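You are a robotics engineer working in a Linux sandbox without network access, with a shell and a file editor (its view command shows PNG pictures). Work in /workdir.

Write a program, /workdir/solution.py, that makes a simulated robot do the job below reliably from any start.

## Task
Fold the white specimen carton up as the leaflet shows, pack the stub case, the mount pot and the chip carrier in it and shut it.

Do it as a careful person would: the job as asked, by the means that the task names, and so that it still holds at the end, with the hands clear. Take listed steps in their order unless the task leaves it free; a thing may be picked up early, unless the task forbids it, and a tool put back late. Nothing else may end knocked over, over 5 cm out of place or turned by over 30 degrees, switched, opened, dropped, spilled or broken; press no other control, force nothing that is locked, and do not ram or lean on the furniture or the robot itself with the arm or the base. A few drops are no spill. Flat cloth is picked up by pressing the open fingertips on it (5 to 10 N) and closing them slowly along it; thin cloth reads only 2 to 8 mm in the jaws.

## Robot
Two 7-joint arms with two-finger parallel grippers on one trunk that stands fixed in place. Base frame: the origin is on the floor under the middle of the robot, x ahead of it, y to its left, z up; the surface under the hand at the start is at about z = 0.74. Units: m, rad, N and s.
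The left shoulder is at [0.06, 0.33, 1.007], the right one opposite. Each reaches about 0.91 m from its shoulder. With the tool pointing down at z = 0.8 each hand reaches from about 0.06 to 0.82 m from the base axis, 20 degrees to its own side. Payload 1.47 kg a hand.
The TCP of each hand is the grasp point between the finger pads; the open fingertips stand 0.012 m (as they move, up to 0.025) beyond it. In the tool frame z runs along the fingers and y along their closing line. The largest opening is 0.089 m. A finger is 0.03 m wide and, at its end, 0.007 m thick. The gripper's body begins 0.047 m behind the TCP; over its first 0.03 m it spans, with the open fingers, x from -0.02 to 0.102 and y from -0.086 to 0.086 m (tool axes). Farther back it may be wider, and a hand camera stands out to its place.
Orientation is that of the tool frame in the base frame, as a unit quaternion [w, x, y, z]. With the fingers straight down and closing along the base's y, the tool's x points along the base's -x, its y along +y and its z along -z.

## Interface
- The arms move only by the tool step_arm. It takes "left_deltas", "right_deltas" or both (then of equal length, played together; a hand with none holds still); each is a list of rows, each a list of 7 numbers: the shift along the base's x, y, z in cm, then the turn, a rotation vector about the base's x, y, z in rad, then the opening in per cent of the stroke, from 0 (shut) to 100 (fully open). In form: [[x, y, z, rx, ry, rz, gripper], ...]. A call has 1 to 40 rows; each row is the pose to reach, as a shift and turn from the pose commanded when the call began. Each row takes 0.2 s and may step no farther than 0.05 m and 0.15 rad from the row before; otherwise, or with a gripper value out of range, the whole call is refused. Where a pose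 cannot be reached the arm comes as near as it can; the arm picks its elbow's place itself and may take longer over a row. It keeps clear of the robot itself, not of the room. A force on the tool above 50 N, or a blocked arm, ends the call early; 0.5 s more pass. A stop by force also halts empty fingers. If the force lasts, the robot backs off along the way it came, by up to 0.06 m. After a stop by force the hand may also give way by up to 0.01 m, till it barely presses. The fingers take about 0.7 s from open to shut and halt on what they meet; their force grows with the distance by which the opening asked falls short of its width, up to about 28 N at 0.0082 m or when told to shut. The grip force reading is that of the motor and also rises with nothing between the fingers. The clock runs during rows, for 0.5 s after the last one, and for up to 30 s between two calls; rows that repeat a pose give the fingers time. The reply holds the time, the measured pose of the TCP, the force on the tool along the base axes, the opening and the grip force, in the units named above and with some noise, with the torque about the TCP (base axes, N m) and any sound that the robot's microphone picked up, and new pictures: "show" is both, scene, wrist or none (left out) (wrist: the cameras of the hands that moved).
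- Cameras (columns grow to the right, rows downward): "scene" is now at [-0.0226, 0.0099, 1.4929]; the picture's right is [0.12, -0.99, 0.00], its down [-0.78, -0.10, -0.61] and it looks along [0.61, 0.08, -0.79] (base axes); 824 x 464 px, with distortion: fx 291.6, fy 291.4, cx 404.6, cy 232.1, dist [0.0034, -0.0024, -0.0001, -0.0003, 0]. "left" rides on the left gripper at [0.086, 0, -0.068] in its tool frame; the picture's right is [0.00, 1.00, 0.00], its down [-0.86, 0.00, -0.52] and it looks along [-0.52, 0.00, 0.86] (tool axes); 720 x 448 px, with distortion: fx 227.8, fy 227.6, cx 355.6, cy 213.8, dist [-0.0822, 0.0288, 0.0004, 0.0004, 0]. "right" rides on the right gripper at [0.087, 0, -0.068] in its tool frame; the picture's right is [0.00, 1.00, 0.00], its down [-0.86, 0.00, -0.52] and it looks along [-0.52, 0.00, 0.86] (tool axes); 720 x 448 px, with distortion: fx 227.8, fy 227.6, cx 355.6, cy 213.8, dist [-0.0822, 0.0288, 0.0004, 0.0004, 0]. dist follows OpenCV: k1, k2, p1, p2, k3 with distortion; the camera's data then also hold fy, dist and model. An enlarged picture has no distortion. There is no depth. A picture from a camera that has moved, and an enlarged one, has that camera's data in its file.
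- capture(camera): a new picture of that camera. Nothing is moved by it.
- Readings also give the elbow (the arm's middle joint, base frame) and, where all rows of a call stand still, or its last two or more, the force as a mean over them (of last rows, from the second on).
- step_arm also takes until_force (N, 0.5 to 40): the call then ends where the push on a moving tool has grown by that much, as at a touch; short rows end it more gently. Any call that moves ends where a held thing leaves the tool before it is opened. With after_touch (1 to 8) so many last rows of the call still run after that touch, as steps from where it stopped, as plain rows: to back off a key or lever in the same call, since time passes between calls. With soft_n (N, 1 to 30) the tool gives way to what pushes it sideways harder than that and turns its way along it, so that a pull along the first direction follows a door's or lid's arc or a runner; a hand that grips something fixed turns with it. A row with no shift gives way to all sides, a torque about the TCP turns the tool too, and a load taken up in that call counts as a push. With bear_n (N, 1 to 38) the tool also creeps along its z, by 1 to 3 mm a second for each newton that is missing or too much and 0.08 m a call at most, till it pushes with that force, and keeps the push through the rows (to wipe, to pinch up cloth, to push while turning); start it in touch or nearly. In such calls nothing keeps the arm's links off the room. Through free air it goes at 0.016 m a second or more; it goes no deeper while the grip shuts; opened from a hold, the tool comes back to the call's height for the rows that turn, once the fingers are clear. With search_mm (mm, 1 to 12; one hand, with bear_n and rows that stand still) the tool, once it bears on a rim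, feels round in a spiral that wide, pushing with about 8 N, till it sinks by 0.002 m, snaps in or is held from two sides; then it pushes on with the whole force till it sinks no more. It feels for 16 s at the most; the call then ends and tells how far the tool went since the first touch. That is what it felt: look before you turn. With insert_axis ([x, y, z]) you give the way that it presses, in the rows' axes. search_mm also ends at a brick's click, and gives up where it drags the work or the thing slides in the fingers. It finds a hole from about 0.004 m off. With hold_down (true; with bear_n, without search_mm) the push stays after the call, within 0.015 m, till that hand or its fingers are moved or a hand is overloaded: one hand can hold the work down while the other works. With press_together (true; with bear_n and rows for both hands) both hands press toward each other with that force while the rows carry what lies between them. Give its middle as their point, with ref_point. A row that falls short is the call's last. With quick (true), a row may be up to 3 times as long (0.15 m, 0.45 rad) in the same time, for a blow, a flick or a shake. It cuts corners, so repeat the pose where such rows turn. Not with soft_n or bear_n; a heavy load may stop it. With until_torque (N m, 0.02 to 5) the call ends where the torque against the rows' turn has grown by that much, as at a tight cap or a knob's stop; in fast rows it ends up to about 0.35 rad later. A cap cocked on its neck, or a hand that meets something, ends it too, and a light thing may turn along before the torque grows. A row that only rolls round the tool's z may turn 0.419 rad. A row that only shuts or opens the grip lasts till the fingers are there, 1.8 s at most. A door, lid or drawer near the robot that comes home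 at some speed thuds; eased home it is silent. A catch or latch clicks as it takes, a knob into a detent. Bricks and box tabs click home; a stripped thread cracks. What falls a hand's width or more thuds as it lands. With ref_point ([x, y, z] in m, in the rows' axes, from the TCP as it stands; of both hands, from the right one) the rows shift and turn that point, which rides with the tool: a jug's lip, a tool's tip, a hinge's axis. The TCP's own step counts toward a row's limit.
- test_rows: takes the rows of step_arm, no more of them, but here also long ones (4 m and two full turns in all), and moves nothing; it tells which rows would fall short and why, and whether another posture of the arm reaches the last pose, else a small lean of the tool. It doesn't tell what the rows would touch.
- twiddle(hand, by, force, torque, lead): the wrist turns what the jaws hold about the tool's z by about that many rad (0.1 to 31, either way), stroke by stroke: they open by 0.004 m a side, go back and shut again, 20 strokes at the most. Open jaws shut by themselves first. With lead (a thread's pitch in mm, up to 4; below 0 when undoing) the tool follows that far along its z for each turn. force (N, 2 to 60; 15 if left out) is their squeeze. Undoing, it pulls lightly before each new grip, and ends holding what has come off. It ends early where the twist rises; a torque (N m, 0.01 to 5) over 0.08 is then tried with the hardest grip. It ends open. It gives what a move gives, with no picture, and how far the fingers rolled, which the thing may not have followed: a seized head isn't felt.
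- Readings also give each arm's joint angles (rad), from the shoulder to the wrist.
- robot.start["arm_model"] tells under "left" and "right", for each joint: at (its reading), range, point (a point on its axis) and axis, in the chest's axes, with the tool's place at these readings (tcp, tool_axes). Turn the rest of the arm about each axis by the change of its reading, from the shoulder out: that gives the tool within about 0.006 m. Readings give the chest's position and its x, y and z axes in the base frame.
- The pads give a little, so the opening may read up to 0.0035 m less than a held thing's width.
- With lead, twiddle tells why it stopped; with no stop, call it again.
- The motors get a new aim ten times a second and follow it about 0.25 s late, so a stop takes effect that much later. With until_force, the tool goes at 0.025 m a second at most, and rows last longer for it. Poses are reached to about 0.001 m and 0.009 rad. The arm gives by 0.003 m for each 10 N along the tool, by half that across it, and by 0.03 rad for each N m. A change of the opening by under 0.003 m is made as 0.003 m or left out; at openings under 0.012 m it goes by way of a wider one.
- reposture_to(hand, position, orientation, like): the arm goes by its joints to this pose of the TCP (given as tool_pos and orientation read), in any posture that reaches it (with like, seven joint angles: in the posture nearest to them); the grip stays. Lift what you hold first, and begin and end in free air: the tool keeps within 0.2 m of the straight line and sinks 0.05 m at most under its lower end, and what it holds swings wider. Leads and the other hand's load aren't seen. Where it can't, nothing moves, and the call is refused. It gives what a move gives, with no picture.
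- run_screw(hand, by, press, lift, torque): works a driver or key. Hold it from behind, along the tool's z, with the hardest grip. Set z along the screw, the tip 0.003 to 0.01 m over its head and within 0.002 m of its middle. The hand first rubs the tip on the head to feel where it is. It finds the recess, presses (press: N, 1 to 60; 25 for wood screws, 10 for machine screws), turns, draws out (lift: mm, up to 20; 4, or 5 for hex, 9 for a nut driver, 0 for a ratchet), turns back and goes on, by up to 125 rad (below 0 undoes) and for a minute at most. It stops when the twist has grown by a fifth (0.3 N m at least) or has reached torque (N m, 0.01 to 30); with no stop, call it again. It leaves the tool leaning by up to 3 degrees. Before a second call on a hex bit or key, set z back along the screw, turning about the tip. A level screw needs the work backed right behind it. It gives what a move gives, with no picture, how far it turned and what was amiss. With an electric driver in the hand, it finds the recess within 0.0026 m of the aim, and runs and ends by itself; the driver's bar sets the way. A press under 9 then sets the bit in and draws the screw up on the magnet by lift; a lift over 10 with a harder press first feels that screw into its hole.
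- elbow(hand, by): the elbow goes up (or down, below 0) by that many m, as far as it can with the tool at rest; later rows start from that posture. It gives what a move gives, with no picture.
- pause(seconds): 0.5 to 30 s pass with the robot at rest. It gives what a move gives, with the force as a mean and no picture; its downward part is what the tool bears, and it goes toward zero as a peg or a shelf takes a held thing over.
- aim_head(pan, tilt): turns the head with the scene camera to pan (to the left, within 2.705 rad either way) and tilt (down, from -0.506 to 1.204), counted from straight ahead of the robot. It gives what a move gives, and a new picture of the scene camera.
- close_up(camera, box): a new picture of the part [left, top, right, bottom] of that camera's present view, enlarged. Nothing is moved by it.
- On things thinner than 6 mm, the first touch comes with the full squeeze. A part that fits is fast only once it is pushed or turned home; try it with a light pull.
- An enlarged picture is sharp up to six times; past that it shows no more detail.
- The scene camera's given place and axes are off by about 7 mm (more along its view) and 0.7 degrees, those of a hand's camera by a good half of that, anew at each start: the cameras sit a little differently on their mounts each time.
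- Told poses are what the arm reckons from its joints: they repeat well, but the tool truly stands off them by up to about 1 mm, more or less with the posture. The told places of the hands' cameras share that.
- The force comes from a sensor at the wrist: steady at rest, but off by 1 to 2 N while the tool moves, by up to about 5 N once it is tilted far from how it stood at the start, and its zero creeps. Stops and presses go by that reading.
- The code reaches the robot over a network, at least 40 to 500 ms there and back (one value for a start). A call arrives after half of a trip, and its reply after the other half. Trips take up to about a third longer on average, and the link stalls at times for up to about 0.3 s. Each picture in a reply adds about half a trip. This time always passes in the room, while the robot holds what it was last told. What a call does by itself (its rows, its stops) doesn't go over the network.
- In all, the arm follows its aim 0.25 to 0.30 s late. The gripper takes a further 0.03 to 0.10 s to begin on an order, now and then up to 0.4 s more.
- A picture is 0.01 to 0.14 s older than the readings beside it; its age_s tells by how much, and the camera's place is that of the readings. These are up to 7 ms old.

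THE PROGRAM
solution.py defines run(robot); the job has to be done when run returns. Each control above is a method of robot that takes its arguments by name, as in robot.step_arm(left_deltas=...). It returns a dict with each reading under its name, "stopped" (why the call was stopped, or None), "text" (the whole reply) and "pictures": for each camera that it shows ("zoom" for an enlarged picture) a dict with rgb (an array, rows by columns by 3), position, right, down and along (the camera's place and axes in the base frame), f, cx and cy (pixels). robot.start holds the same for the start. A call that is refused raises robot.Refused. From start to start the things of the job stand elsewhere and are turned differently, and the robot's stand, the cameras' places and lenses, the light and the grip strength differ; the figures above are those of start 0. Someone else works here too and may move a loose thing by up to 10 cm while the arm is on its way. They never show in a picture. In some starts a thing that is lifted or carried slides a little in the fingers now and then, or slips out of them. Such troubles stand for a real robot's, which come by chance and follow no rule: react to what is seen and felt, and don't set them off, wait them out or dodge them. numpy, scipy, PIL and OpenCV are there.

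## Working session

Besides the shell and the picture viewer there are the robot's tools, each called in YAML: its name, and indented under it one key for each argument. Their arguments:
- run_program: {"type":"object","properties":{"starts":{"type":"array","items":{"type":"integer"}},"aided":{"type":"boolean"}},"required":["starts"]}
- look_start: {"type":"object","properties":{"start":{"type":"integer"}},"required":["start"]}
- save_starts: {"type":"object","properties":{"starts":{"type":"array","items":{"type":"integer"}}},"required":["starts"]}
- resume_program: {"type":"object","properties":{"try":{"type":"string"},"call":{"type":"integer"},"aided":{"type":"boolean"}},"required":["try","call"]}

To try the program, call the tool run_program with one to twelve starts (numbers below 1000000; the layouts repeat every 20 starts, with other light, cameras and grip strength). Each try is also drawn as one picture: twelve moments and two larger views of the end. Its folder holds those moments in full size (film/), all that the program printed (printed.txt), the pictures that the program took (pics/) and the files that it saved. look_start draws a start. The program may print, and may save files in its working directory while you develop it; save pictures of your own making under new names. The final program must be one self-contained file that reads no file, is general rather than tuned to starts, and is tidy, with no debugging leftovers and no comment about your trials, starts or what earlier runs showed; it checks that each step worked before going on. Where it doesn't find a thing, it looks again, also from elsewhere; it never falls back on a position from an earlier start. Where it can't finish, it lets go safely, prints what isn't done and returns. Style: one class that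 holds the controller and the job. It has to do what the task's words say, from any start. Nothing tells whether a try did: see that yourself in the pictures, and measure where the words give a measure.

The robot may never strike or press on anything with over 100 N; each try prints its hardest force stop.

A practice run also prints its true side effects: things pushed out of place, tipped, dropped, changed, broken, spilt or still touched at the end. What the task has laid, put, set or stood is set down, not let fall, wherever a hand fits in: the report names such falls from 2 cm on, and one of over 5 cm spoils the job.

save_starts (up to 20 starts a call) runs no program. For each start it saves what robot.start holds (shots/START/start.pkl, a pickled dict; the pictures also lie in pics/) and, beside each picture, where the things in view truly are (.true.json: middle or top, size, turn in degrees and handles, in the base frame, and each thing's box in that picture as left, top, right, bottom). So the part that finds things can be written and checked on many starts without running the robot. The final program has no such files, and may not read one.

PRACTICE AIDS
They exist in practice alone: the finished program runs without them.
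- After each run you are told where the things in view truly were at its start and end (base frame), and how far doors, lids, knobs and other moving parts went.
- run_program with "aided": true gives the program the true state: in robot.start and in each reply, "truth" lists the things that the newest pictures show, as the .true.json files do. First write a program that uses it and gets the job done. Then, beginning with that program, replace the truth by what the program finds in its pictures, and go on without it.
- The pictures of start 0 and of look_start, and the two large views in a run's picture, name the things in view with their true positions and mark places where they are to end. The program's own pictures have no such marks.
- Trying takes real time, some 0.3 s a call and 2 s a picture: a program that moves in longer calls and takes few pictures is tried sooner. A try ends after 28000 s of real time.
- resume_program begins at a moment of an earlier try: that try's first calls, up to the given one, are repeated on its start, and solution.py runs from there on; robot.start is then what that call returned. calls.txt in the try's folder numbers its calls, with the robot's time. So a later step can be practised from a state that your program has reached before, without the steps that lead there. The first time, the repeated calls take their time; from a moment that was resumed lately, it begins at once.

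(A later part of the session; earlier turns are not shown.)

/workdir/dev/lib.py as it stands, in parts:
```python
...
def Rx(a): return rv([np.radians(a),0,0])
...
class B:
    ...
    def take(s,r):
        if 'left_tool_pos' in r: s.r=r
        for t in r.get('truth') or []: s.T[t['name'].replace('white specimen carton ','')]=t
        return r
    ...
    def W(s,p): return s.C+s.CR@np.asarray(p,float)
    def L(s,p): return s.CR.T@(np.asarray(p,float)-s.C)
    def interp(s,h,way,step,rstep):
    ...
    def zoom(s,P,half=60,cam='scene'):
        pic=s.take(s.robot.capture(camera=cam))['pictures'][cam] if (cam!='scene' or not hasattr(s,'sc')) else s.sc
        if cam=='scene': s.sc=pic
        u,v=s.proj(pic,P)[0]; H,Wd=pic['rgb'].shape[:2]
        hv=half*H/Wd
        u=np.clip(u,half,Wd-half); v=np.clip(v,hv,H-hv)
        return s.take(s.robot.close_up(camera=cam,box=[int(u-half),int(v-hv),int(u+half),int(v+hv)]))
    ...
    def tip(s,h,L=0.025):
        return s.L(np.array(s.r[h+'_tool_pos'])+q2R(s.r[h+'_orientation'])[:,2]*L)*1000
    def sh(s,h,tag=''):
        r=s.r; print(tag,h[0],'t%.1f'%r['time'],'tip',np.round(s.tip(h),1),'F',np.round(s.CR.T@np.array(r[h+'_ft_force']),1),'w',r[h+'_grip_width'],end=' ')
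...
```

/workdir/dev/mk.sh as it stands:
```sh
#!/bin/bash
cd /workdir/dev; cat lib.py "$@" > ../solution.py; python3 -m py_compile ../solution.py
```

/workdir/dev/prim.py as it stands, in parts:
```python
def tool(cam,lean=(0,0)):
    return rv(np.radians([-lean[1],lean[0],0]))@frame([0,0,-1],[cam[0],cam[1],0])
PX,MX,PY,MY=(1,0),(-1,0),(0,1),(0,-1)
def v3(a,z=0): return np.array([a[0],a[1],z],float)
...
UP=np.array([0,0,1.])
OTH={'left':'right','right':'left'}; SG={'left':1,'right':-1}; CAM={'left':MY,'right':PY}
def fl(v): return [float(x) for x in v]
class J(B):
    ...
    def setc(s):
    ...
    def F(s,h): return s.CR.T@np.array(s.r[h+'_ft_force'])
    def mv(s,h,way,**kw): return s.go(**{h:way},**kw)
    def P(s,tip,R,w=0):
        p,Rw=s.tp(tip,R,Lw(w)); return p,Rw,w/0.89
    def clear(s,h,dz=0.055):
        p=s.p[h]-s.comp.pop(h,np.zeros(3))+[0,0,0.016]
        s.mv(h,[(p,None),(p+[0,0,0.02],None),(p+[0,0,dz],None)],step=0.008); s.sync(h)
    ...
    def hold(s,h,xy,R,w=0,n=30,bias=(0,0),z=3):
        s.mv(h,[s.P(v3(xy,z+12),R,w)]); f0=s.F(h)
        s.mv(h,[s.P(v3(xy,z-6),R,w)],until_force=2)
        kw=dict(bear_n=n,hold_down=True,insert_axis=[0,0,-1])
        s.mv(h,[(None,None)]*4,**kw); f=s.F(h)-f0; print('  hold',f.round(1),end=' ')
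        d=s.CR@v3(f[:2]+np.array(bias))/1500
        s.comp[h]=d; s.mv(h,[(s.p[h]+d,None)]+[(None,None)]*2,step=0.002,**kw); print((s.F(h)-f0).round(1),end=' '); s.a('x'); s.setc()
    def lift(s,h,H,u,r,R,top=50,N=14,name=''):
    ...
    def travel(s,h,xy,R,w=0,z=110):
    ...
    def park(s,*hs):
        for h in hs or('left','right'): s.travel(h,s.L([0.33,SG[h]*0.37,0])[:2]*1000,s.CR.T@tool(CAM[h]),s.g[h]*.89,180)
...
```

```bash
cd /workdir/dev
cat >> prim.py <<'E'
    def bend2(s,h,H,u,r,cam,a0,a1,lean=0,name='',rel=70):
        H=v3(H);u=v3(u)
        def at(t):
            a=np.radians(t); rho=np.interp(t,[90,135],[r-16,r-9])
            lam=np.interp(t,[70,115],[0,lean]); R=tool(cam,lam*u[:2]); sl=np.sin(np.radians(lam))
            z=max(2,r*np.sin(a)-15) if t<=90 else 1.5+rho*np.sin(a)-1.5*np.cos(a)
            rr=np.linspace(0,r,200); x=rr*np.cos(a)+1.5*np.sin(a); hh=1.5+rr*np.sin(a)-1.5*np.cos(a)-z
            if t>135: y=rho*np.cos(a)+6
            else: y=np.max(np.where(hh>=0,x+np.interp(hh,[0,8.9,9,42,50,58],[6,6,13,13,19,33])-hh*sl,-99))
            return s.P(H+u*y+UP*z,R)
        R=tool(cam)
        s.mv(h,[s.P(H+u*(r+17)+UP*25,R),s.P(H+u*(r+17)+UP*2.5,R)]+[at(t) for t in np.r_[np.arange(a0,150,6),150]],step=0.01)
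        s.sh(h,'  bend'); s.a(name)
        s.mv(h,[at(t) for t in np.r_[np.arange(153,a1,4),a1,a1]],step=0.01)
        s.sh(h,'  bend'); s.a(name)
        s.mv(h,[at(t) for t in np.arange(a1,110,-5)],step=0.01); s.sh(h,'  back'); s.a(name)
        s.mv(h,[at(t) for t in np.arange(110,rel,-2)],step=0.01); s.sh(h,'  back'); s.a(name)
        s.mv(h,[(s.p[h]+s.CR@u*0.008,None),(s.p[h]+s.CR@u*0.012+UP*0.06,None)],step=0.02); print('   rest',end=''); s.a(name)
    def flapup(s,h,H,u,r,cam,hold,Ro,a1,lean,name):
        o=OTH[h]
        s.park(h); s.travel(o,hold,Ro); s.travel(h,np.array(H)+np.array(u)*(r+10),tool(cam))
        s.hold(o,hold,Ro,bias=4*np.array(u))
        s.lift(h,H,u,r,tool(cam),name=name)
        s.bend2(h,H,u,r,cam,18,a1,lean,name)
        s.clear(o); s.setc()
E
cat > e17.py <<'E'
def run(robot):
    b=J(robot); b.take(robot.capture(camera='scene')); b.setc()
    b.flapup('left',(77,220),(1,0),40,MY,(-66,220),tool(PY,(-15,-20)),182,0,'rlw')
    b.flapup('right',(-77,220),(-1,0),40,PY,(55,220),tool(MY,(0,25)),182,25,'llw')
    b.flapup('left',(0,283),(0,1),39,PX,(0,142),tool(PX,(0,-8)),182,25,'lf')
    b.park(); b.a(); b.zoom(b.W([0,0.15,0.02]),80)
E
./mk.sh prim.py e17.py
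```

```text
(no output)
```

resume_program:
  try: "027_start0"
  call: 144
  aided: true

```text
start 0: the program ran to its end; ended at 520 s after 68 calls; force stops 0; side effects: none; picture: runs/031_start0/film.png
truly, at the start (base frame, m): white specimen carton middle [0.503, -0.01, 0.741], turned 0.0 degrees; stub case middle [0.767, 0.145, 0.75], turned -102.0 degrees; white specimen carton inside top [0.503, -0.008, 0.743], turned 0.0 degrees; mount pot middle [0.737, -0.027, 0.75], turned -111.0 degrees; chip carrier middle [0.727, -0.148, 0.749], turned 54.0 degrees; white specimen carton inner wall middle [0.503, -0.17, 0.741], turned to 0.0 degrees (shut 90.0, open 0.0); white specimen carton wall top middle [0.503, -0.143, 0.741], turned to 0.0 degrees (shut 90.0, open 0.0); white specimen carton front wall middle [0.503, -0.116, 0.741], turned to -0.0 degrees (shut 90.0, open 0.0); white specimen carton left front ear middle [0.398, -0.117, 0.741], turned to -0.0 degrees (shut 90.0, open 0.0); white specimen carton right front ear middle [0.609, -0.117, 0.741], turned to -0.0 degrees (shut 90.0, open 0.0); white specimen carton left side middle [0.397, -0.01, 0.741], turned to -0.0 degrees (shut 90.0, open 0.0); white specimen carton right side middle [0.609, -0.01, 0.741], turned to -0.0 degrees (shut 90.0, open 0.0); white specimen carton left lid wing middle [0.407, 0.199, 0.741], turned to 0.0 degrees (shut 90.0, open 0.0); white specimen carton lid middle [0.503, 0.196, 0.741], turned to 0.0 degrees (shut 90.0, open 0.0); white specimen carton left back ear middle [0.398, 0.095, 0.741], turned to 0.0 degrees (shut 90.0, open 0.0); white specimen carton lid flap middle [0.503, 0.292, 0.741], turned to -0.0 degrees (shut 90.0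, open 0.0)
truly, at the end (base frame, m): white specimen carton middle [0.512, -0.011, 0.742], turned 0.0 degrees; stub case middle [0.767, 0.145, 0.75], turned -102.0 degrees; white specimen carton inside top [0.512, -0.009, 0.743], turned 0.0 degrees; mount pot middle [0.737, -0.027, 0.75], turned -111.0 degrees; chip carrier middle [0.727, -0.148, 0.749], turned 54.0 degrees; white specimen carton left lid wing middle [0.432, 0.199, 0.759], turned to 73.1 degrees (shut 90.0, open 0.0); white specimen carton lid flap middle [0.515, 0.271, 0.761], turned to 94.1 degrees (shut 90.0, open 0.0); white specimen carton lid middle [0.514, 0.196, 0.741], turned to 0.0 degrees (shut 90.0, open 0.0); white specimen carton left front ear middle [0.459, -0.089, 0.766], turned to 89.6 degrees (shut 90.0, open 0.0); white specimen carton right lid wing middle [0.596, 0.198, 0.759], turned to 74.0 degrees (shut 90.0, open 0.0); white specimen carton wall top middle [0.512, -0.089, 0.79], turned to 89.8 degrees (shut 90.0, open 0.0); white specimen carton left back ear middle [0.458, 0.066, 0.766], turned to 94.2 degrees (shut 90.0, open 0.0); white specimen carton front wall middle [0.512, -0.092, 0.766], turned to 89.4 degrees (shut 90.0, open 0.0); white specimen carton inner wall middle [0.512, -0.085, 0.766], turned to 89.3 degrees (shut 90.0, open 0.0); white specimen carton back wall middle [0.513, 0.095, 0.742], turned to -0.0 degrees (shut 90.0, open 0.0); new target middle [0.69, -0.42, 0.759], turned -90.0 degrees
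truly, parts that move: white specimen carton inner wall turns from 90 (shut) to 0 (open) degrees: 0 at the start, 0 to 89.3 on the way, 89.3 at the end; white specimen carton wall top turns from 90 (shut) to 0 (open) degrees: 0 at the start, 0 to 89.9 on the way, 89.8 at the end; white specimen carton front wall turns from 90 (shut) to 0 (open) degrees: -0 at the start, -0 to 89.4 on the way, 89.4 at the end; white specimen carton left front ear turns from 90 (shut) to 0 (open) degrees: -0 at the start, -0 to 89.6 on the way, 89.6 at the end; white specimen carton right front ear turns from 90 (shut) to 0 (open) degrees: -0 at the start, -0 to -0 on the way, -0 at the end; white specimen carton left side turns from 90 (shut) to 0 (open) degrees: -0 at the start, -0 to 89.3 on the way, 89.2 at the end; white specimen carton right side turns from 90 (shut) to 0 (open) degrees: -0 at the start, -0 to 89.3 on the way, 89.2 at the end; white specimen carton left lid wing turns from 90 (shut) to 0 (open) degrees: 0 at the start, 0 to 172 on the way, 73.1 at the end
  hold [-6.2 -9.2 27.3] [-3.9 -2.3 29.4] | [1. 3. 2.] -1.0 0 
  lift rlw z0 -0.9 [39.8  0.6] [12.7 -0.3] [20.1 33.6] [8.2 5.1] | [ 1. -0.  2.] -1.0 0 rlw=59.6
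  bend l t383.1 tip [ 58.7 219.6  20.7] F [1.5 1.1 3.7] w 0.0 | [1. 1. 2.] -1.0 0 rlw=141.6
  bend l t386.0 tip [ 52.4 219.5   5.8] F [-2.9  1.9  8. ] w 0.0 | [1. 1. 2.] -1.0 0 rlw=172
  back l t389.9 tip [ 78.7 219.2  31.6] F [-1.7  1.1  7.6] w 0.0 | [1. 1. 2.] -1.0 0 rlw=105.8
  back l t394.8 tip [107.2 219.3  29.2] F [2.4 0.  7.5] w 0.0 | [1. 1. 2.] -1.0 0 rlw=64
   rest| [1. 1. 2.] -1.0 0 rlw=74
  hold [-13.    1.9  31.9] [ 4.4 -2.4 29.7] | [ 2. -0.  2.] -1.0 0 
  lift llw z0 -0.6 [40.4 -0.5] [12.8  7.5] [27.4 28.1] [12.3  5.2] | [-0. -0.  2.] -1.0 0 llw=47.5
  bend r t436.2 tip [-59.2 221.6  19.1] F [-4.6 -1.1  1.8] w 0.0 | [-0. -0.  2.] -1.0 0 llw=140.5
  bend r t439.1 tip [-52.6 221.8   6.4] F [-3.5 -2.7  6.6] w 0.0 | [-0. -0.  2.] -1.0 0 llw=172
  back r t443.0 tip [-74.  220.3  27.8] F [-0.7 -0.2  0.2] w 0.0 | [-0. -0.  2.] -1.0 0 llw=108.8
  back r t447.9 tip [-102.8  220.6   30.8] F [-3.6 -6.  11.9] w 0.0 | [-0. -0.  2.] -1.0 0 llw=72.5
   rest| [-0. -0.  2.] -1.0 0 llw=73
  hold [-6.1 -7.2 26.5] [-1.4 -4.3 29.3] | [4. 4. 2.] -1.0 0 
  lift lf z0 -0.6 [38.8 -0.9] [11.3  5. ] [23.  30.2] [10.2  7.5] | [0. 0. 2.] -1.0 0 lf=52.3
  bend l t490.9 tip [  0.9 262.9  18.7] F [0.3 1.8 2.7] w 0.0 | [0. 0. 2.] -1.0 0 lf=141.8
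  bend l t493.7 tip [  0.7 257.    6.3] F [-1.5 -0.1  9.6] w 0.0 | [0. 0. 2.] -1.0 0 lf=172
  back l t498.5 tip [  1.  280.3  27.4] F [-0.   0.1  3.3] w 0.0 | [0. 0. 2.] -1.0 0 lf=106.5
  back l t504.3 tip [  1.4 309.1  22.7] F [ 0.1  0.4 -0.2] w 0.0 | [0. 0. 2.] -1.0 0 lf=94.1
   rest| [0. 0. 2.] -1.0 0 lf=94.1
| [-0. -0.  2.] 0.0 0 lf=94.1 lid=0 llw=73.1 rlw=74 wt=89.8 fw=89.4 bw=-0 lbe=94.2 iw=89.3 rbe=94.9 ls=89.2 rs=89.2
```

```bash
cd /workdir/dev
python3 - <<'E'
s=open('prim.py').read()
s=s.replace("a=np.radians(t); rho=np.interp(t,[90,135],[r-16,r-9])\n            lam","a=np.radians(t); rho=np.interp(t,[135,160],[r-21,r-14])\n            lam")
s=s.replace("z=max(2,r*np.sin(a)-15) if t<=90 else","z=max(2,r*np.sin(a)-19.5) if t<=90 else")
s+='''
    def onlid(s,bw,ld,rho,lam,gap=0):
        """narrow side of the closed left tip on the lid's outer face"""
        b,t,l=np.radians([bw,bw+ld,lam])
        c=np.array([81.7,1.5])+48.3*np.array([np.cos(b),np.sin(b)])+rho*np.array([np.cos(t),np.sin(t)])+(1.5+gap)*np.array([np.sin(t),-np.cos(t)])
        c=c+15*np.array([np.cos(l),-np.sin(l)])
        return s.P([0,c[0],c[1]],tool(PY,(0,lam)))
    def rl(s,tag,h='left'): s.sh(h,tag); s.a('bw','lid','lf','llw','rlw','lbe','rbe')
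    def backwall(s):
        h='left'; Ro=tool(PX,(0,-20)); R=tool(PY)
        s.travel(h,(0,310),R); s.travel('right',(0,15),Ro,z=130); s.mv('right',[s.P([0,15,60],Ro)]); s.hold('right',(0,15),Ro,n=20,bias=(0,2))
        s.mv(h,[s.P([0,304,8],R)]); s.mv(h,[s.P([0,304,-2],R)],until_force=2); z0=s.tip(h)[2]
        s.mv(h,[s.P([0,304,z0-1],R),s.P([0,299,z0-1],R)],step=0.0025)
        kw=dict(bear_n=6,insert_axis=fl(-s.CR[:,1]))
        s.mv(h,[(None,None)]*3,**kw); s.rl('edge')
        p=s.p[h].copy()
        s.mv(h,[(p+(UP*np.sin(t)-s.CR[:,1]*(1-np.cos(t)))*0.2-UP*0.012*t,None) for t in np.radians(np.linspace(0,30,21)[1:])],**kw); s.rl('30')
        def corner(bw,ld):
            p,R,g=s.onlid(bw,ld,153,0); return p-UP*0.02,R,g
        s.mv(h,[corner(25,19),corner(32,25),corner(39,30),s.onlid(45,35,140,15)],step=0.012); s.rl('80')
        s.mv(h,[s.onlid(55,35,110,25),s.onlid(65,28,70,35)],step=0.012); s.rl('93')
        s.mv(h,[s.onlid(78,20,30,40),s.onlid(88,15,0,40),s.onlid(93,0,-8,40),(None,None)],step=0.008); s.rl('up')
        s.zoom(s.W([0,0.08,0.06]),70)
        s.mv(h,[s.onlid(78,20,30,40),s.onlid(65,20,70,35),s.onlid(50,20,120,25),s.onlid(40,18,150,15,10),s.onlid(35,15,175,0,20)],step=0.012); s.rl('rest')
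        s.clear('right',0.07); s.setc()
'''
open('prim.py','w').write(s)
E
sed -i "s/    b.park(); b.a(); b.zoom(b.W(\[0,0.15,0.02\]),80)/    b.park(); b.a(); b.backwall(); b.park(); b.a(); b.zoom(b.W([0,0.1,0.04]),80)/" e17.py; ./mk.sh prim.py e17.py
```

```text
(no output)
```

resume_program:
  try: "027_start0"
  call: 144
  aided: true

```text
start 0: the program ran to its end; ended at 579 s after 89 calls; force stops 0; side effects: none; picture: runs/032_start0/film.png
truly, at the start (base frame, m): white specimen carton middle [0.503, -0.01, 0.741], turned 0.0 degrees; stub case middle [0.767, 0.145, 0.75], turned -102.0 degrees; white specimen carton inside top [0.503, -0.008, 0.743], turned 0.0 degrees; mount pot middle [0.737, -0.027, 0.75], turned -111.0 degrees; chip carrier middle [0.727, -0.148, 0.749], turned 54.0 degrees; white specimen carton inner wall middle [0.503, -0.17, 0.741], turned to 0.0 degrees (shut 90.0, open 0.0); white specimen carton wall top middle [0.503, -0.143, 0.741], turned to 0.0 degrees (shut 90.0, open 0.0); white specimen carton front wall middle [0.503, -0.116, 0.741], turned to -0.0 degrees (shut 90.0, open 0.0); white specimen carton left front ear middle [0.398, -0.117, 0.741], turned to -0.0 degrees (shut 90.0, open 0.0); white specimen carton right front ear middle [0.609, -0.117, 0.741], turned to -0.0 degrees (shut 90.0, open 0.0); white specimen carton left side middle [0.397, -0.01, 0.741], turned to -0.0 degrees (shut 90.0, open 0.0); white specimen carton right side middle [0.609, -0.01, 0.741], turned to -0.0 degrees (shut 90.0, open 0.0); white specimen carton left lid wing middle [0.407, 0.199, 0.741], turned to 0.0 degrees (shut 90.0, open 0.0); white specimen carton lid middle [0.503, 0.196, 0.741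], turned to 0.0 degrees (shut 90.0, open 0.0); white specimen carton left back ear middle [0.398, 0.095, 0.741], turned to 0.0 degrees (shut 90.0, open 0.0); white specimen carton lid flap middle [0.503, 0.292, 0.741], turned to -0.0 degrees (shut 90.0, open 0.0)
truly, at the end (base frame, m): white specimen carton middle [0.513, -0.008, 0.742], turned 0.0 degrees; stub case middle [0.767, 0.145, 0.75], turned -102.0 degrees; white specimen carton inside top [0.513, -0.006, 0.743], turned 0.0 degrees; mount pot middle [0.737, -0.027, 0.75], turned -111.0 degrees; chip carrier middle [0.727, -0.148, 0.749], turned 54.0 degrees; white specimen carton lid flap middle [0.515, 0.261, 0.806], turned to 92.4 degrees (shut 90.0, open 0.0); white specimen carton left lid wing middle [0.437, 0.193, 0.783], turned to 88.8 degrees (shut 90.0, open 0.0); white specimen carton lid middle [0.514, 0.195, 0.765], turned to 17.6 degrees (shut 90.0, open 0.0); white specimen carton right lid wing middle [0.591, 0.192, 0.783], turned to 91.9 degrees (shut 90.0, open 0.0); white specimen carton left front ear middle [0.46, -0.086, 0.766], turned to 89.6 degrees (shut 90.0, open 0.0); white specimen carton wall top middle [0.513, -0.086, 0.79], turned to 89.8 degrees (shut 90.0, open 0.0); white specimen carton left back ear middle [0.459, 0.069, 0.766], turned to 94.2 degrees (shut 90.0, open 0.0); white specimen carton front wall middle [0.513, -0.09, 0.766], turned to 89.4 degrees (shut 90.0, open 0.0); white specimen carton inner wall middle [0.513, -0.083, 0.766], turned to 89.4 degrees (shut 90.0, open 0.0); white specimen carton back wall middle [0.514, 0.098, 0.742], turned to -0.0 degrees (shut 90.0, open 0.0); new target middle [0.69, -0.42, 0.759], turned -90.0 degrees
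truly, parts that move: white specimen carton inner wall turns from 90 (shut) to 0 (open) degrees: 0 at the start, 0 to 89.4 on the way, 89.4 at the end; white specimen carton wall top turns from 90 (shut) to 0 (open) degrees: 0 at the start, 0 to 89.9 on the way, 89.8 at the end; white specimen carton front wall turns from 90 (shut) to 0 (open) degrees: -0 at the start, -0 to 89.4 on the way, 89.4 at the end; white specimen carton left front ear turns from 90 (shut) to 0 (open) degrees: -0 at the start, -0 to 89.6 on the way, 89.6 at the end; white specimen carton right front ear turns from 90 (shut) to 0 (open) degrees: -0 at the start, -0 to -0 on the way, -0 at the end; white specimen carton left side turns from 90 (shut) to 0 (open) degrees: -0 at the start, -0 to 89.3 on the way, 89.2 at the end; white specimen carton right side turns from 90 (shut) to 0 (open) degrees: -0 at the start, -0 to 89.3 on the way, 89.2 at the end; white specimen carton left lid wing turns from 90 (shut) to 0 (open) degrees: 0 at the start, 0 to 165.8 on the way, 88.8 at the end
 0.1 0.4] w 0.0 | [1. 1. 2.] -1.0 0 rlw=110.7
  back l t396.5 tip [103.8 220.3  18.7] F [-0.2  0.3  0.1] w 0.0 | [1. 1. 2.] -1.0 0 rlw=91.9
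   rest| [1. 1. 2.] -1.0 0 rlw=91.9
  hold [-11.5   0.9  30.6] [ 4.2 -1.6 28.3] | [ 2. -1.  2.] -1.0 0 
  lift llw z0 -0.5 [39.6 -0.5] [12.3  8.1] [26.2 28.4] [12.   5.7] | [-1.  1.  2.] -1.0 0 llw=47.6
  bend r t439.4 tip [-69.3 222.1  14.9] F [-7.  -0.9  1.3] w 0.0 | [-1.  1.  2.] -1.0 0 llw=129.7
  bend r t442.3 tip [-60.3 222.6   6.6] F [-5.2 -1.4  7.3] w 0.0 | [-1.  1.  2.] -1.0 0 llw=165.8
  back r t446.3 tip [-77.3 219.9  20.1] F [-1.3 -0.6  0.7] w 0.0 | [-1.  1.  2.] -1.0 0 llw=107.9
  back r t451.2 tip [-103.9  220.    19.4] F [-0.1 -0.4  0.4] w 0.0 | [-1.  1.  2.] -1.0 0 llw=88.8
   rest| [-1.  1.  2.] -1.0 0 llw=88.8
  hold [-7.8 -7.8 27.4] [-1.  -2.8 28.1] | [4. 3. 2.] -1.0 0 
  lift lf z0 -0.7 [38.8 -0.7] [11.6  6.3] [23.6 29.4] [10.9  8. ] | [ 0. -0.  2.] -1.0 0 lf=50.8
  bend l t493.8 tip [  0.8 271.6  15. ] F [-0.2  4.7  1. ] w 0.0 | [ 0. -0.  2.] -1.0 0 lf=135.5
  bend l t496.7 tip [  0.9 263.3   5.3] F [-1.4  2.5  5.8] w 0.0 | [ 0. -0.  2.] -1.0 0 lf=172
  back l t501.4 tip [ -0.7 283.1  17.9] F [-0.1  1.4  0. ] w 0.0 | [ 0. -0.  2.] -1.0 0 lf=107.3
  back l t506.4 tip [  0.2 308.5  16.9] F [0.1 0.  0. ] w 0.0 | [ 0. -0.  2.] -1.0 0 lf=92.7
   rest| [ 0. -0.  2.] -1.0 0 lf=92.7
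| [-0. -0.  2.] 0.0 0 lf=92.7 lid=0 llw=88.8 rlw=91.9 wt=89.8 fw=89.4 bw=-0 lbe=94.2 iw=89.3 rbe=94.9 ls=89.2 rs=89.2
  hold [-6.9 -5.6 21.1] [ 1.9 -0.3 18.8] | [2. 2. 1.] 0.0 0 
edge l t544.1 tip [  0.4 298.8  -0.6] F [1.  5.6 2. ] w 0.0 | [-0.  0.  1.] 0.0 0 bw=0 lid=-0 lf=92.7 llw=88.8 rlw=91.9 lbe=94.2 rbe=94.9
30 l t549.0 tip [ -0.3 273.9  91.4] F [0.2 3.5 0.7] w 0.0 | [-0.  0.  1.] 0.0 0 bw=14.9 lid=16.2 lf=92.7 llw=88.8 rlw=91.9 lbe=94.2 rbe=94.9
80 l t552.8 tip [  0.1 155.3 170.6] F [ 0.4  0.5 -0.2] w 0.0 | [-0.  0.  1.] 0.0 0 bw=0 lid=16.2 lf=92.4 llw=88.8 rlw=91.9 lbe=94.2 rbe=94.9
93 l t555.3 tip [  0.9 110.8 107.3] F [0.5 0.8 0. ] w 0.0 | [-0.  0.  1.] 0.0 0 bw=0 lid=17.4 lf=92.4 llw=88.8 rlw=91.9 lbe=94.2 rbe=94.9
up l t558.8 tip [ 0.5 91.8 32.7] F [ 0.7  0.5 -0.1] w 0.0 | [-0.  0.  1.] 0.0 0 bw=0 lid=17.4 lf=92.4 llw=88.8 rlw=91.9 lbe=94.2 rbe=94.9
rest l t565.2 tip [  0.6 264.1 149.9] F [0.2 0.1 0.2] w 0.0 | [-0.  0.  1.] 0.0 0 bw=0 lid=17.4 lf=92.4 llw=88.8 rlw=91.9 lbe=94.2 rbe=94.9
| [-0. -0.  2.] 0.0 0 lf=92.4 lid=17.6 llw=88.8 rlw=91.9 wt=89.8 fw=89.4 bw=-0 lbe=94.2 iw=89.4 rbe=94.9 ls=89.2 rs=89.2 lfe=89.6
```

```bash
cd /workdir/dev
awk '$2>505 && $2<530' ../runs/032_start0/calls.txt
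python3 - <<'E'
s=open('prim.py').read()
a=s.index("        kw=dict(bear_n=6,insert_axis=fl(-s.CR[:,1]))"); b=s.index("        s.mv(h,[s.onlid(55,35,110,25)")
s=s[:a]+'''        kw=dict(bear_n=9,insert_axis=fl(-s.CR[:,1]))
        s.mv(h,[(None,None)]*3,**kw); s.rl('edge')
        p=s.p[h].copy(); Y=s.CR[:,1]
        way=[p+(UP*np.sin(t)+Y*np.cos(t))*(0.2-0.012*t*t)-Y*0.2 for t in np.radians(np.linspace(0,38,21)[1:])]
        way+=[way[-1]-Y*0.006*i for i in range(1,6)]
        s.mv(h,[(w,None) for w in way],**kw); s.rl('38')
        def corner(bw,ld):
            p,R,g=s.onlid(bw,ld,153,0); return p-UP*0.03,R,g
        s.mv(h,[corner(37,36),s.onlid(43,40,130,15)],step=0.012); s.rl('80')
'''+s[b:]
open('prim.py','w').write(s)
E
cat > e18.py <<'E'
def run(robot):
    b=J(robot); b.take(robot.capture(camera='scene')); b.setc()
    b.backwall(); b.park(); b.a(); b.zoom(b.W([0,0.1,0.04]),80)
E
./mk.sh prim.py e18.py
```

```text
204 506.4 s step_arm
205 508.3 s step_arm
206 511.4 s step_arm
207 512.5 s step_arm
208 515.6 s reposture_to
209 517.0 s step_arm
210 520.8 s reposture_to
211 526.5 s reposture_to
```

resume_program:
  try: "032_start0"
  call: 210
  aided: true

```text
start 0: the program ran to its end; ended at 578 s after 24 calls; force stops 1, the hardest at 55 N; side effects: none; picture: runs/033_start0/film.png
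truly, at the start (base frame, m): white specimen carton middle [0.503, -0.01, 0.741], turned 0.0 degrees; stub case middle [0.767, 0.145, 0.75], turned -102.0 degrees; white specimen carton inside top [0.503, -0.008, 0.743], turned 0.0 degrees; mount pot middle [0.737, -0.027, 0.75], turned -111.0 degrees; chip carrier middle [0.727, -0.148, 0.749], turned 54.0 degrees; white specimen carton inner wall middle [0.503, -0.17, 0.741], turned to 0.0 degrees (shut 90.0, open 0.0); white specimen carton wall top middle [0.503, -0.143, 0.741], turned to 0.0 degrees (shut 90.0, open 0.0); white specimen carton front wall middle [0.503, -0.116, 0.741], turned to -0.0 degrees (shut 90.0, open 0.0); white specimen carton left front ear middle [0.398, -0.117, 0.741], turned to -0.0 degrees (shut 90.0, open 0.0); white specimen carton right front ear middle [0.609, -0.117, 0.741], turned to -0.0 degrees (shut 90.0, open 0.0); white specimen carton left side middle [0.397, -0.01, 0.741], turned to -0.0 degrees (shut 90.0, open 0.0); white specimen carton right side middle [0.609, -0.01, 0.741], turned to -0.0 degrees (shut 90.0, open 0.0); white specimen carton left lid wing middle [0.407, 0.199, 0.741], turned to 0.0 degrees (shut 90.0, open 0.0); white specimen carton lid middle [0.503, 0.196, 0.741], turned to 0.0 degrees (shut 90.0, open 0.0); white specimen carton left back ear middle [0.398, 0.095, 0.741], turned to 0.0 degrees (shut 90.0, open 0.0); white specimen carton lid flap middle [0.503, 0.292, 0.741], turned to -0.0 degrees (shut 90.0, open 0.0)
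truly, at the end (base frame, m): white specimen carton middle [0.516, -0.011, 0.742], turned -1.0 degrees; stub case middle [0.767, 0.145, 0.75], turned -102.0 degrees; white specimen carton inside top [0.516, -0.01, 0.743], turned -1.0 degrees; mount pot middle [0.737, -0.027, 0.75], turned -111.0 degrees; chip carrier middle [0.727, -0.148, 0.749], turned 54.0 degrees; white specimen carton lid flap middle [0.519, 0.183, 0.885], turned to 81.1 degrees (shut 90.0, open 0.0); white specimen carton left lid wing middle [0.441, 0.145, 0.819], turned to 88.8 degrees (shut 90.0, open 0.0); white specimen carton lid middle [0.518, 0.158, 0.807], turned to 58.6 degrees (shut 90.0, open 0.0); white specimen carton left front ear middle [0.462, -0.089, 0.766], turned to 89.6 degrees (shut 90.0, open 0.0); white specimen carton right lid wing middle [0.595, 0.143, 0.819], turned to 91.9 degrees (shut 90.0, open 0.0); white specimen carton wall top middle [0.515, -0.09, 0.79], turned to 89.8 degrees (shut 90.0, open 0.0); white specimen carton left back ear middle [0.462, 0.065, 0.766], turned to 94.9 degrees (shut 90.0, open 0.0); white specimen carton front wall middle [0.515, -0.093, 0.766], turned to 89.4 degrees (shut 90.0, open 0.0); white specimen carton inner wall middle [0.515, -0.086, 0.766], turned to 89.4 degrees (shut 90.0, open 0.0); white specimen carton back wall middle [0.517, 0.094, 0.741], turned to -0.0 degrees (shut 90.0, open 0.0); new target middle [0.69, -0.42, 0.759], turned -90.0 degrees
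truly, parts that move: white specimen carton inner wall turns from 90 (shut) to 0 (open) degrees: 0 at the start, 0 to 89.4 on the way, 89.4 at the end; white specimen carton wall top turns from 90 (shut) to 0 (open) degrees: 0 at the start, 0 to 89.9 on the way, 89.8 at the end; white specimen carton front wall turns from 90 (shut) to 0 (open) degrees: -0 at the start, -0 to 89.4 on the way, 89.4 at the end; white specimen carton left front ear turns from 90 (shut) to 0 (open) degrees: -0 at the start, -0 to 89.6 on the way, 89.6 at the end; white specimen carton right front ear turns from 90 (shut) to 0 (open) degrees: -0 at the start, -0 to -0 on the way, -0 at the end; white specimen carton left side turns from 90 (shut) to 0 (open) degrees: -0 at the start, -0 to 89.3 on the way, 89.2 at the end; white specimen carton right side turns from 90 (shut) to 0 (open) degrees: -0 at the start, -0 to 89.3 on the way, 89.2 at the end; white specimen carton left lid wing turns from 90 (shut) to 0 (open) degrees: 0 at the start, 0 to 165.8 on the way, 88.8 at the end
  hold [-5.5 -4.6 18.2] [-0.6 -1.2 18.4] | [2. 1. 1.] 0.0 0 
edge l t544.8 tip [ -0.6 298.6  -0.6] F [-1.4  8.4  3.7] w 0.0 | [ 0. -0.  1.] 0.0 0 bw=0 lid=-0 lf=93 llw=88.8 rlw=91.9 lbe=94.2 rbe=94.9
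38 l t550.7 tip [ -0.2 234.  123.8] F [-5.5  9.8 11.4] w 0.0 | [ 0. -0.  1.] 0.0 0 bw=-0 lid=54.2 lf=93 llw=88.8 rlw=91.9 lbe=94.2 rbe=94.9
80 l t553.1 tip [ -0.4 144.  154. ] F [-0.3  1.1  0.9] w 0.0 | [ 0. -0.  1.] -1.0 0 bw=4.4 lid=85.1 lf=93 llw=88.8 rlw=91.9 lbe=94.2 rbe=94.9
93 l t555.5 tip [ -0.1 108.3 102. ] F [0.9 2.2 1.9] w 0.0 | [ 0. -0.  1.] -1.0 0 bw=4.4 lid=102 lf=93 llw=95.8 rlw=96.4 lbe=126.8 rbe=124.9
  stopped: stopped in row 13 (left hand): the force on the tool passed its limit at 55
up l t558.7 tip [  9.4 105.7  51.9] F [0.6 1.5 0.9] w 0.0 | [ 1. -3.  1.] -1.0 0 bw=2.1 lid=116.5 lf=93 llw=100.8 rlw=102.1 lbe=151.8 rbe=149.4
rest l t564.7 tip [  0.5 265.3 150. ] F [0. 0. 0.] w 0.0 | [ 1. -3.  1.] -1.0 0 bw=-0 lid=58.6 lf=81.1 llw=88.8 rlw=102.1 lbe=94.9 rbe=95.9
| [-0.  0.  2.] -1.0 0 llw=88.8 lf=81.1 lid=58.6 rlw=91.9 wt=89.8 lbe=94.9 fw=89.4 iw=89.4 bw=-0 ls=89.2 rbe=95.9 rs=89.2 lfe=89.6
```

```bash
cd /workdir/dev
cat >> prim.py <<'E'
    def touch(s,H,u,ang,length,rho,lam,cam,gap=0):
        """closed tip whose flat side just touches the outer face of a panel hinged at H (3d) that points along u when flat"""
        t,l=np.radians([ang,lam]); d=np.array([np.cos(t),np.sin(t)]); n=np.array([d[1],-d[0]])
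        hh=np.r_[0,np.arange(9,120.)]; w=np.interp(hh,[0,9,42,50,58,62,65],[6,13,13,19,33,50,56])
        p=np.outer(hh,[np.sin(l),np.cos(l)])+np.outer(w,[-np.cos(l),np.sin(l)])
        ok=rho+p@d<=length; ok[0]=True
        c=rho*d+(1.5+gap+np.max(-(p@n)[ok]))*n
        return s.P(np.array(H)+v3(u)*c[0]+UP*c[1],tool(cam,lam*np.array(u)))
    def lid(s,bw,ld,rho,lam,gap=0):
        b=np.radians(bw); return s.touch([0,81.7+48.3*np.cos(b),1.5+48.3*np.sin(b)],(0,1),bw+ld,154.5,rho,lam,PX,gap)
    def shut1(s):
        h='left'; Ro=tool(PX,(0,-30)); R=tool(PY); Y=s.CR[:,1]
        s.travel(h,(0,310),R); s.travel('right',(0,-75),Ro); s.hold('right',(0,-75),Ro,n=26,bias=(0,2),z=54)
        s.mv(h,[s.P([0,304,8],R)]); s.mv(h,[s.P([0,304,-2],R)],until_force=2); z0=s.tip(h)[2]
        s.mv(h,[s.P([0,304,z0-1],R),s.P([0,299,z0-1],R)],step=0.0025)
        kw=dict(bear_n=9,insert_axis=fl(-Y))
        s.mv(h,[(None,None)]*3,**kw); s.rl('edge')
        p=s.p[h].copy()
        s.mv(h,[(p+(UP*np.sin(t)+Y*(np.cos(t)-1))*0.153,None) for t in np.radians(np.linspace(0,42,21)[1:])],**kw); s.rl('42')
        s.mv(h,[(s.p[h]+Y*0.06,None),s.P([0,330,100],R)],step=0.012); s.rl('rest')
        R=tool(PX,(0,45)); s.travel(h,(0,310),R,z=80)
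        s.mv(h,[s.P([0,300,14],R),s.P([0,265,14],R)],step=0.012); s.rl('under')
    def shut2(s):
        h='left'; L=s.lid
        s.mv(h,[L(5,22,135,45),L(12,26,135,45),L(20,30,135,45),L(28,32,135,45),L(35,35,130,45)],step=0.012); s.rl('70')
        s.mv(h,[L(50,36,100,42),L(65,35,60,35),L(80,30,30,28),L(88,27,15,22)],step=0.01); s.rl('115')
        s.zoom(s.W([0,0.04,0.06]),70)
        s.mv(h,[L(90,40,25,15),L(90,52,33,8),L(90,63,40,0)],step=0.005); s.rl('153')
        s.zoom(s.W([0,0.0,0.06]),60)
E
cat > e18.py <<'E'
def run(robot):
    b=J(robot); b.take(robot.capture(camera='scene')); b.setc()
    b.shut1(); b.shut2()
E
./mk.sh prim.py e18.py
```

```text
(no output)
```

resume_program:
  try: "032_start0"
  call: 210
  aided: true

```text
start 0: the program ran to its end; ended at 570 s after 22 calls; force stops 0; side effects: post box front is still touched; post box roll is still touched; post box lid is still touched; picture: runs/034_start0/film.png
truly, at the start (base frame, m): white specimen carton middle [0.503, -0.01, 0.741], turned 0.0 degrees; stub case middle [0.767, 0.145, 0.75], turned -102.0 degrees; white specimen carton inside top [0.503, -0.008, 0.743], turned 0.0 degrees; mount pot middle [0.737, -0.027, 0.75], turned -111.0 degrees; chip carrier middle [0.727, -0.148, 0.749], turned 54.0 degrees; white specimen carton inner wall middle [0.503, -0.17, 0.741], turned to 0.0 degrees (shut 90.0, open 0.0); white specimen carton wall top middle [0.503, -0.143, 0.741], turned to 0.0 degrees (shut 90.0, open 0.0); white specimen carton front wall middle [0.503, -0.116, 0.741], turned to -0.0 degrees (shut 90.0, open 0.0); white specimen carton left front ear middle [0.398, -0.117, 0.741], turned to -0.0 degrees (shut 90.0, open 0.0); white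 specimen carton right front ear middle [0.609, -0.117, 0.741], turned to -0.0 degrees (shut 90.0, open 0.0); white specimen carton left side middle [0.397, -0.01, 0.741], turned to -0.0 degrees (shut 90.0, open 0.0); white specimen carton right side middle [0.609, -0.01, 0.741], turned to -0.0 degrees (shut 90.0, open 0.0); white specimen carton left lid wing middle [0.407, 0.199, 0.741], turned to 0.0 degrees (shut 90.0, open 0.0); white specimen carton lid middle [0.503, 0.196, 0.741], turned to 0.0 degrees (shut 90.0, open 0.0); white specimen carton left back ear middle [0.398, 0.095, 0.741], turned to 0.0 degrees (shut 90.0, open 0.0); white specimen carton lid flap middle [0.503, 0.292, 0.741], turned to -0.0 degrees (shut 90.0, open 0.0)
truly, at the end (base frame, m): white specimen carton middle [0.514, -0.014, 0.741], turned -1.0 degrees; stub case middle [0.767, 0.145, 0.75], turned -102.0 degrees; white specimen carton inside top [0.514, -0.012, 0.743], turned -1.0 degrees; mount pot middle [0.737, -0.027, 0.75], turned -111.0 degrees; chip carrier middle [0.727, -0.148, 0.749], turned 54.0 degrees; white specimen carton wall top middle [0.513, -0.091, 0.789], turned to 89.9 degrees (shut 90.0, open 0.0); white specimen carton lid middle [0.515, 0.051, 0.801], turned to 126.7 degrees (shut 90.0, open 0.0); white specimen carton front wall middle [0.513, -0.095, 0.766], turned to 90.5 degrees (shut 90.0, open 0.0); white specimen carton inner wall middle [0.513, -0.088, 0.766], turned to 89.2 degrees (shut 90.0, open 0.0); white specimen carton lid flap middle [0.514, -0.022, 0.828], turned to 93.3 degrees (shut 90.0, open 0.0); white specimen carton left front ear middle [0.461, -0.091, 0.766], turned to 90.1 degrees (shut 90.0, open 0.0); white specimen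 carton right lid wing middle [0.588, 0.037, 0.788], turned to 102.4 degrees (shut 90.0, open 0.0); white specimen carton left lid wing middle [0.441, 0.039, 0.788], turned to 101.0 degrees (shut 90.0, open 0.0); white specimen carton back wall middle [0.515, 0.091, 0.749], turned to 18.3 degrees (shut 90.0, open 0.0); white specimen carton right back ear middle [0.591, 0.037, 0.766], turned to 168.5 degrees (shut 90.0, open 0.0); white specimen carton left back ear middle [0.438, 0.039, 0.766], turned to 169.5 degrees (shut 90.0, open 0.0)
truly, parts that move: white specimen carton inner wall turns from 90 (shut) to 0 (open) degrees: 0 at the start, 0 to 89.3 on the way, 89.2 at the end; white specimen carton wall top turns from 90 (shut) to 0 (open) degrees: 0 at the start, 0 to 89.9 on the way, 89.9 at the end; white specimen carton front wall turns from 90 (shut) to 0 (open) degrees: -0 at the start, -0 to 90.5 on the way, 90.5 at the end; white specimen carton left front ear turns from 90 (shut) to 0 (open) degrees: -0 at the start, -0 to 90.1 on the way, 90.1 at the end; white specimen carton right front ear turns from 90 (shut) to 0 (open) degrees: -0 at the start, -0 to 90.9 on the way, 90.1 at the end; white specimen carton left side turns from 90 (shut) to 0 (open) degrees: -0 at the start, -0 to 89.3 on the way, 89.3 at the end; white specimen carton right side turns from 90 (shut) to 0 (open) degrees: -0 at the start, -0 to 89.3 on the way, 89.3 at the end; white specimen carton left lid wing turns from 90 (shut) to 0 (open) degrees: 0 at the start, 0 to 101.4 on the way, 101 at the end
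  hold [-10.1  -2.7  26.9] [ 1.5 -0.4 24.4] | [1. 0. 2.] 0.0 0 
edge l t542.5 tip [ -0.  298.9  -0.9] F [-1.   8.   3.4] w 0.0 | [ 0. -0.  2.] 0.0 0 bw=-0 lid=-0 lf=93 llw=88.8 rlw=91.9 lbe=94.2 rbe=94.9
42 l t547.4 tip [  0.1 265.6 100.7] F [-0.9  5.   2. ] w 0.0 | [ 0. -0.  1.] 0.0 0 bw=-0 lid=28.7 lf=93 llw=88.8 rlw=91.9 lbe=94.2 rbe=94.9
rest l t549.5 tip [ -0.3 326.8  99.7] F [-0.1  0.2 -0.1] w 0.0 | [ 0. -0.  2.] 0.0 0 bw=-0 lid=5.7 lf=92.8 llw=88.8 rlw=91.9 lbe=94.2 rbe=94.9
under l t557.1 tip [  2.7 278.8  15.5] F [ 1.4 16.4  2. ] w 0.0 | [ 0. -5.  1.] -1.0 0 bw=-0 lid=6.3 lf=106.7 llw=88.8 rlw=91.9 lbe=94.2 rbe=94.9
70 l t561.4 tip [  0.1 175.1 148.8] F [2.  1.9 1.1] w 0.0 | [ 0. -5.  1.] -1.0 0 bw=-0 lid=65.8 lf=96.4 llw=88.8 rlw=91.9 lbe=94.2 rbe=94.9
115 l t565.5 tip [-0.3 83.  66.1] F [-0.6  2.2  2.2] w 0.0 | [ 0. -5.  1.] -1.0 0 bw=3.1 lid=122.9 lf=93.4 llw=101.4 rlw=102.7 lbe=161.1 rbe=159.4
153 l t569.5 tip [ 0.5 48.2 72.3] F [-0.5  2.4  1.1] w 0.0 | [ 0. -5.  1.] -1.0 0 bw=18.3 lid=126.7 lf=93.3 llw=101 rlw=102.4 lbe=161.3 rbe=168.5
```

```bash
cd /workdir/dev
python3 - <<'E'
s=open('prim.py').read()
s=s[:s.index("    def shut1(s):")]+'''    def shut1(s):
        h='left'; Ro=tool(PX,(0,-30)); R=tool(PX); Y=s.CR[:,1]
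        s.travel(h,(0,282),R,36); s.travel('right',(0,-75),Ro); s.hold('right',(0,-75),Ro,n=26,bias=(0,0),z=54)
        s.mv(h,[s.P([0,282,20],R,36)]); f0=s.F(h)
        s.mv(h,[s.P([0,282,13],R,w) for w in (24,12,6,0,0,0)]); f=s.F(h)-f0; s.rl('pinch'); print(f.round(1))
        y0=282+f[1]/1.5
        def A(t,pull=3.5,fl=0):
            Q=Rx(t); return s.P(np.array([0,81.7,1.5])+Q@[0,y0-81.7+pull,11.5],Rx(t+fl)@R)
        s.mv(h,[A(t) for t in np.arange(0,31,3)]); s.rl('30')
        s.mv(h,[A(t) for t in np.arange(33,61,3)]); s.rl('60')
        s.mv(h,[A(t,2,5) for t in np.arange(56,33,-3)]); s.rl('35')
        p,Rw,g=A(35,2,5)
        s.mv(h,[(p,Rw,14),(p,Rw,25),(p,Rw,40),(p-Rw[:,2]*0.05,Rw,40)],step=0.015); s.rl('rest')
        R=tool(PX,(0,45)); s.mv(h,[s.P([0,270,200],tool(PX)),s.P([0,310,160],tool(PX,(0,15))),s.P([0,310,60],R)])
        s.mv(h,[s.P([0,295,20],R),s.lid(15,0,135,45)],step=0.012); s.rl('under')
    def shut2(s):
        h='left'; L=s.lid
        s.mv(h,[L(22,0,135,45),L(30,0,135,45),L(38,6,135,45),L(46,14,130,45),L(52,22,120,45)],step=0.012); s.rl('74')
        s.mv(h,[L(60,28,95,42),L(70,28,60,37),L(80,25,30,30),L(88,22,15,25)],step=0.01); s.rl('110')
        s.zoom(s.W([0,0.04,0.06]),70)
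        s.mv(h,[L(90,40,25,15),L(90,52,33,8),L(90,63,40,0)],step=0.005); s.rl('153')
        s.zoom(s.W([0,0.0,0.06]),60)
'''
open('prim.py','w').write(s)
E
./mk.sh prim.py e18.py
```

```text
(no output)
```

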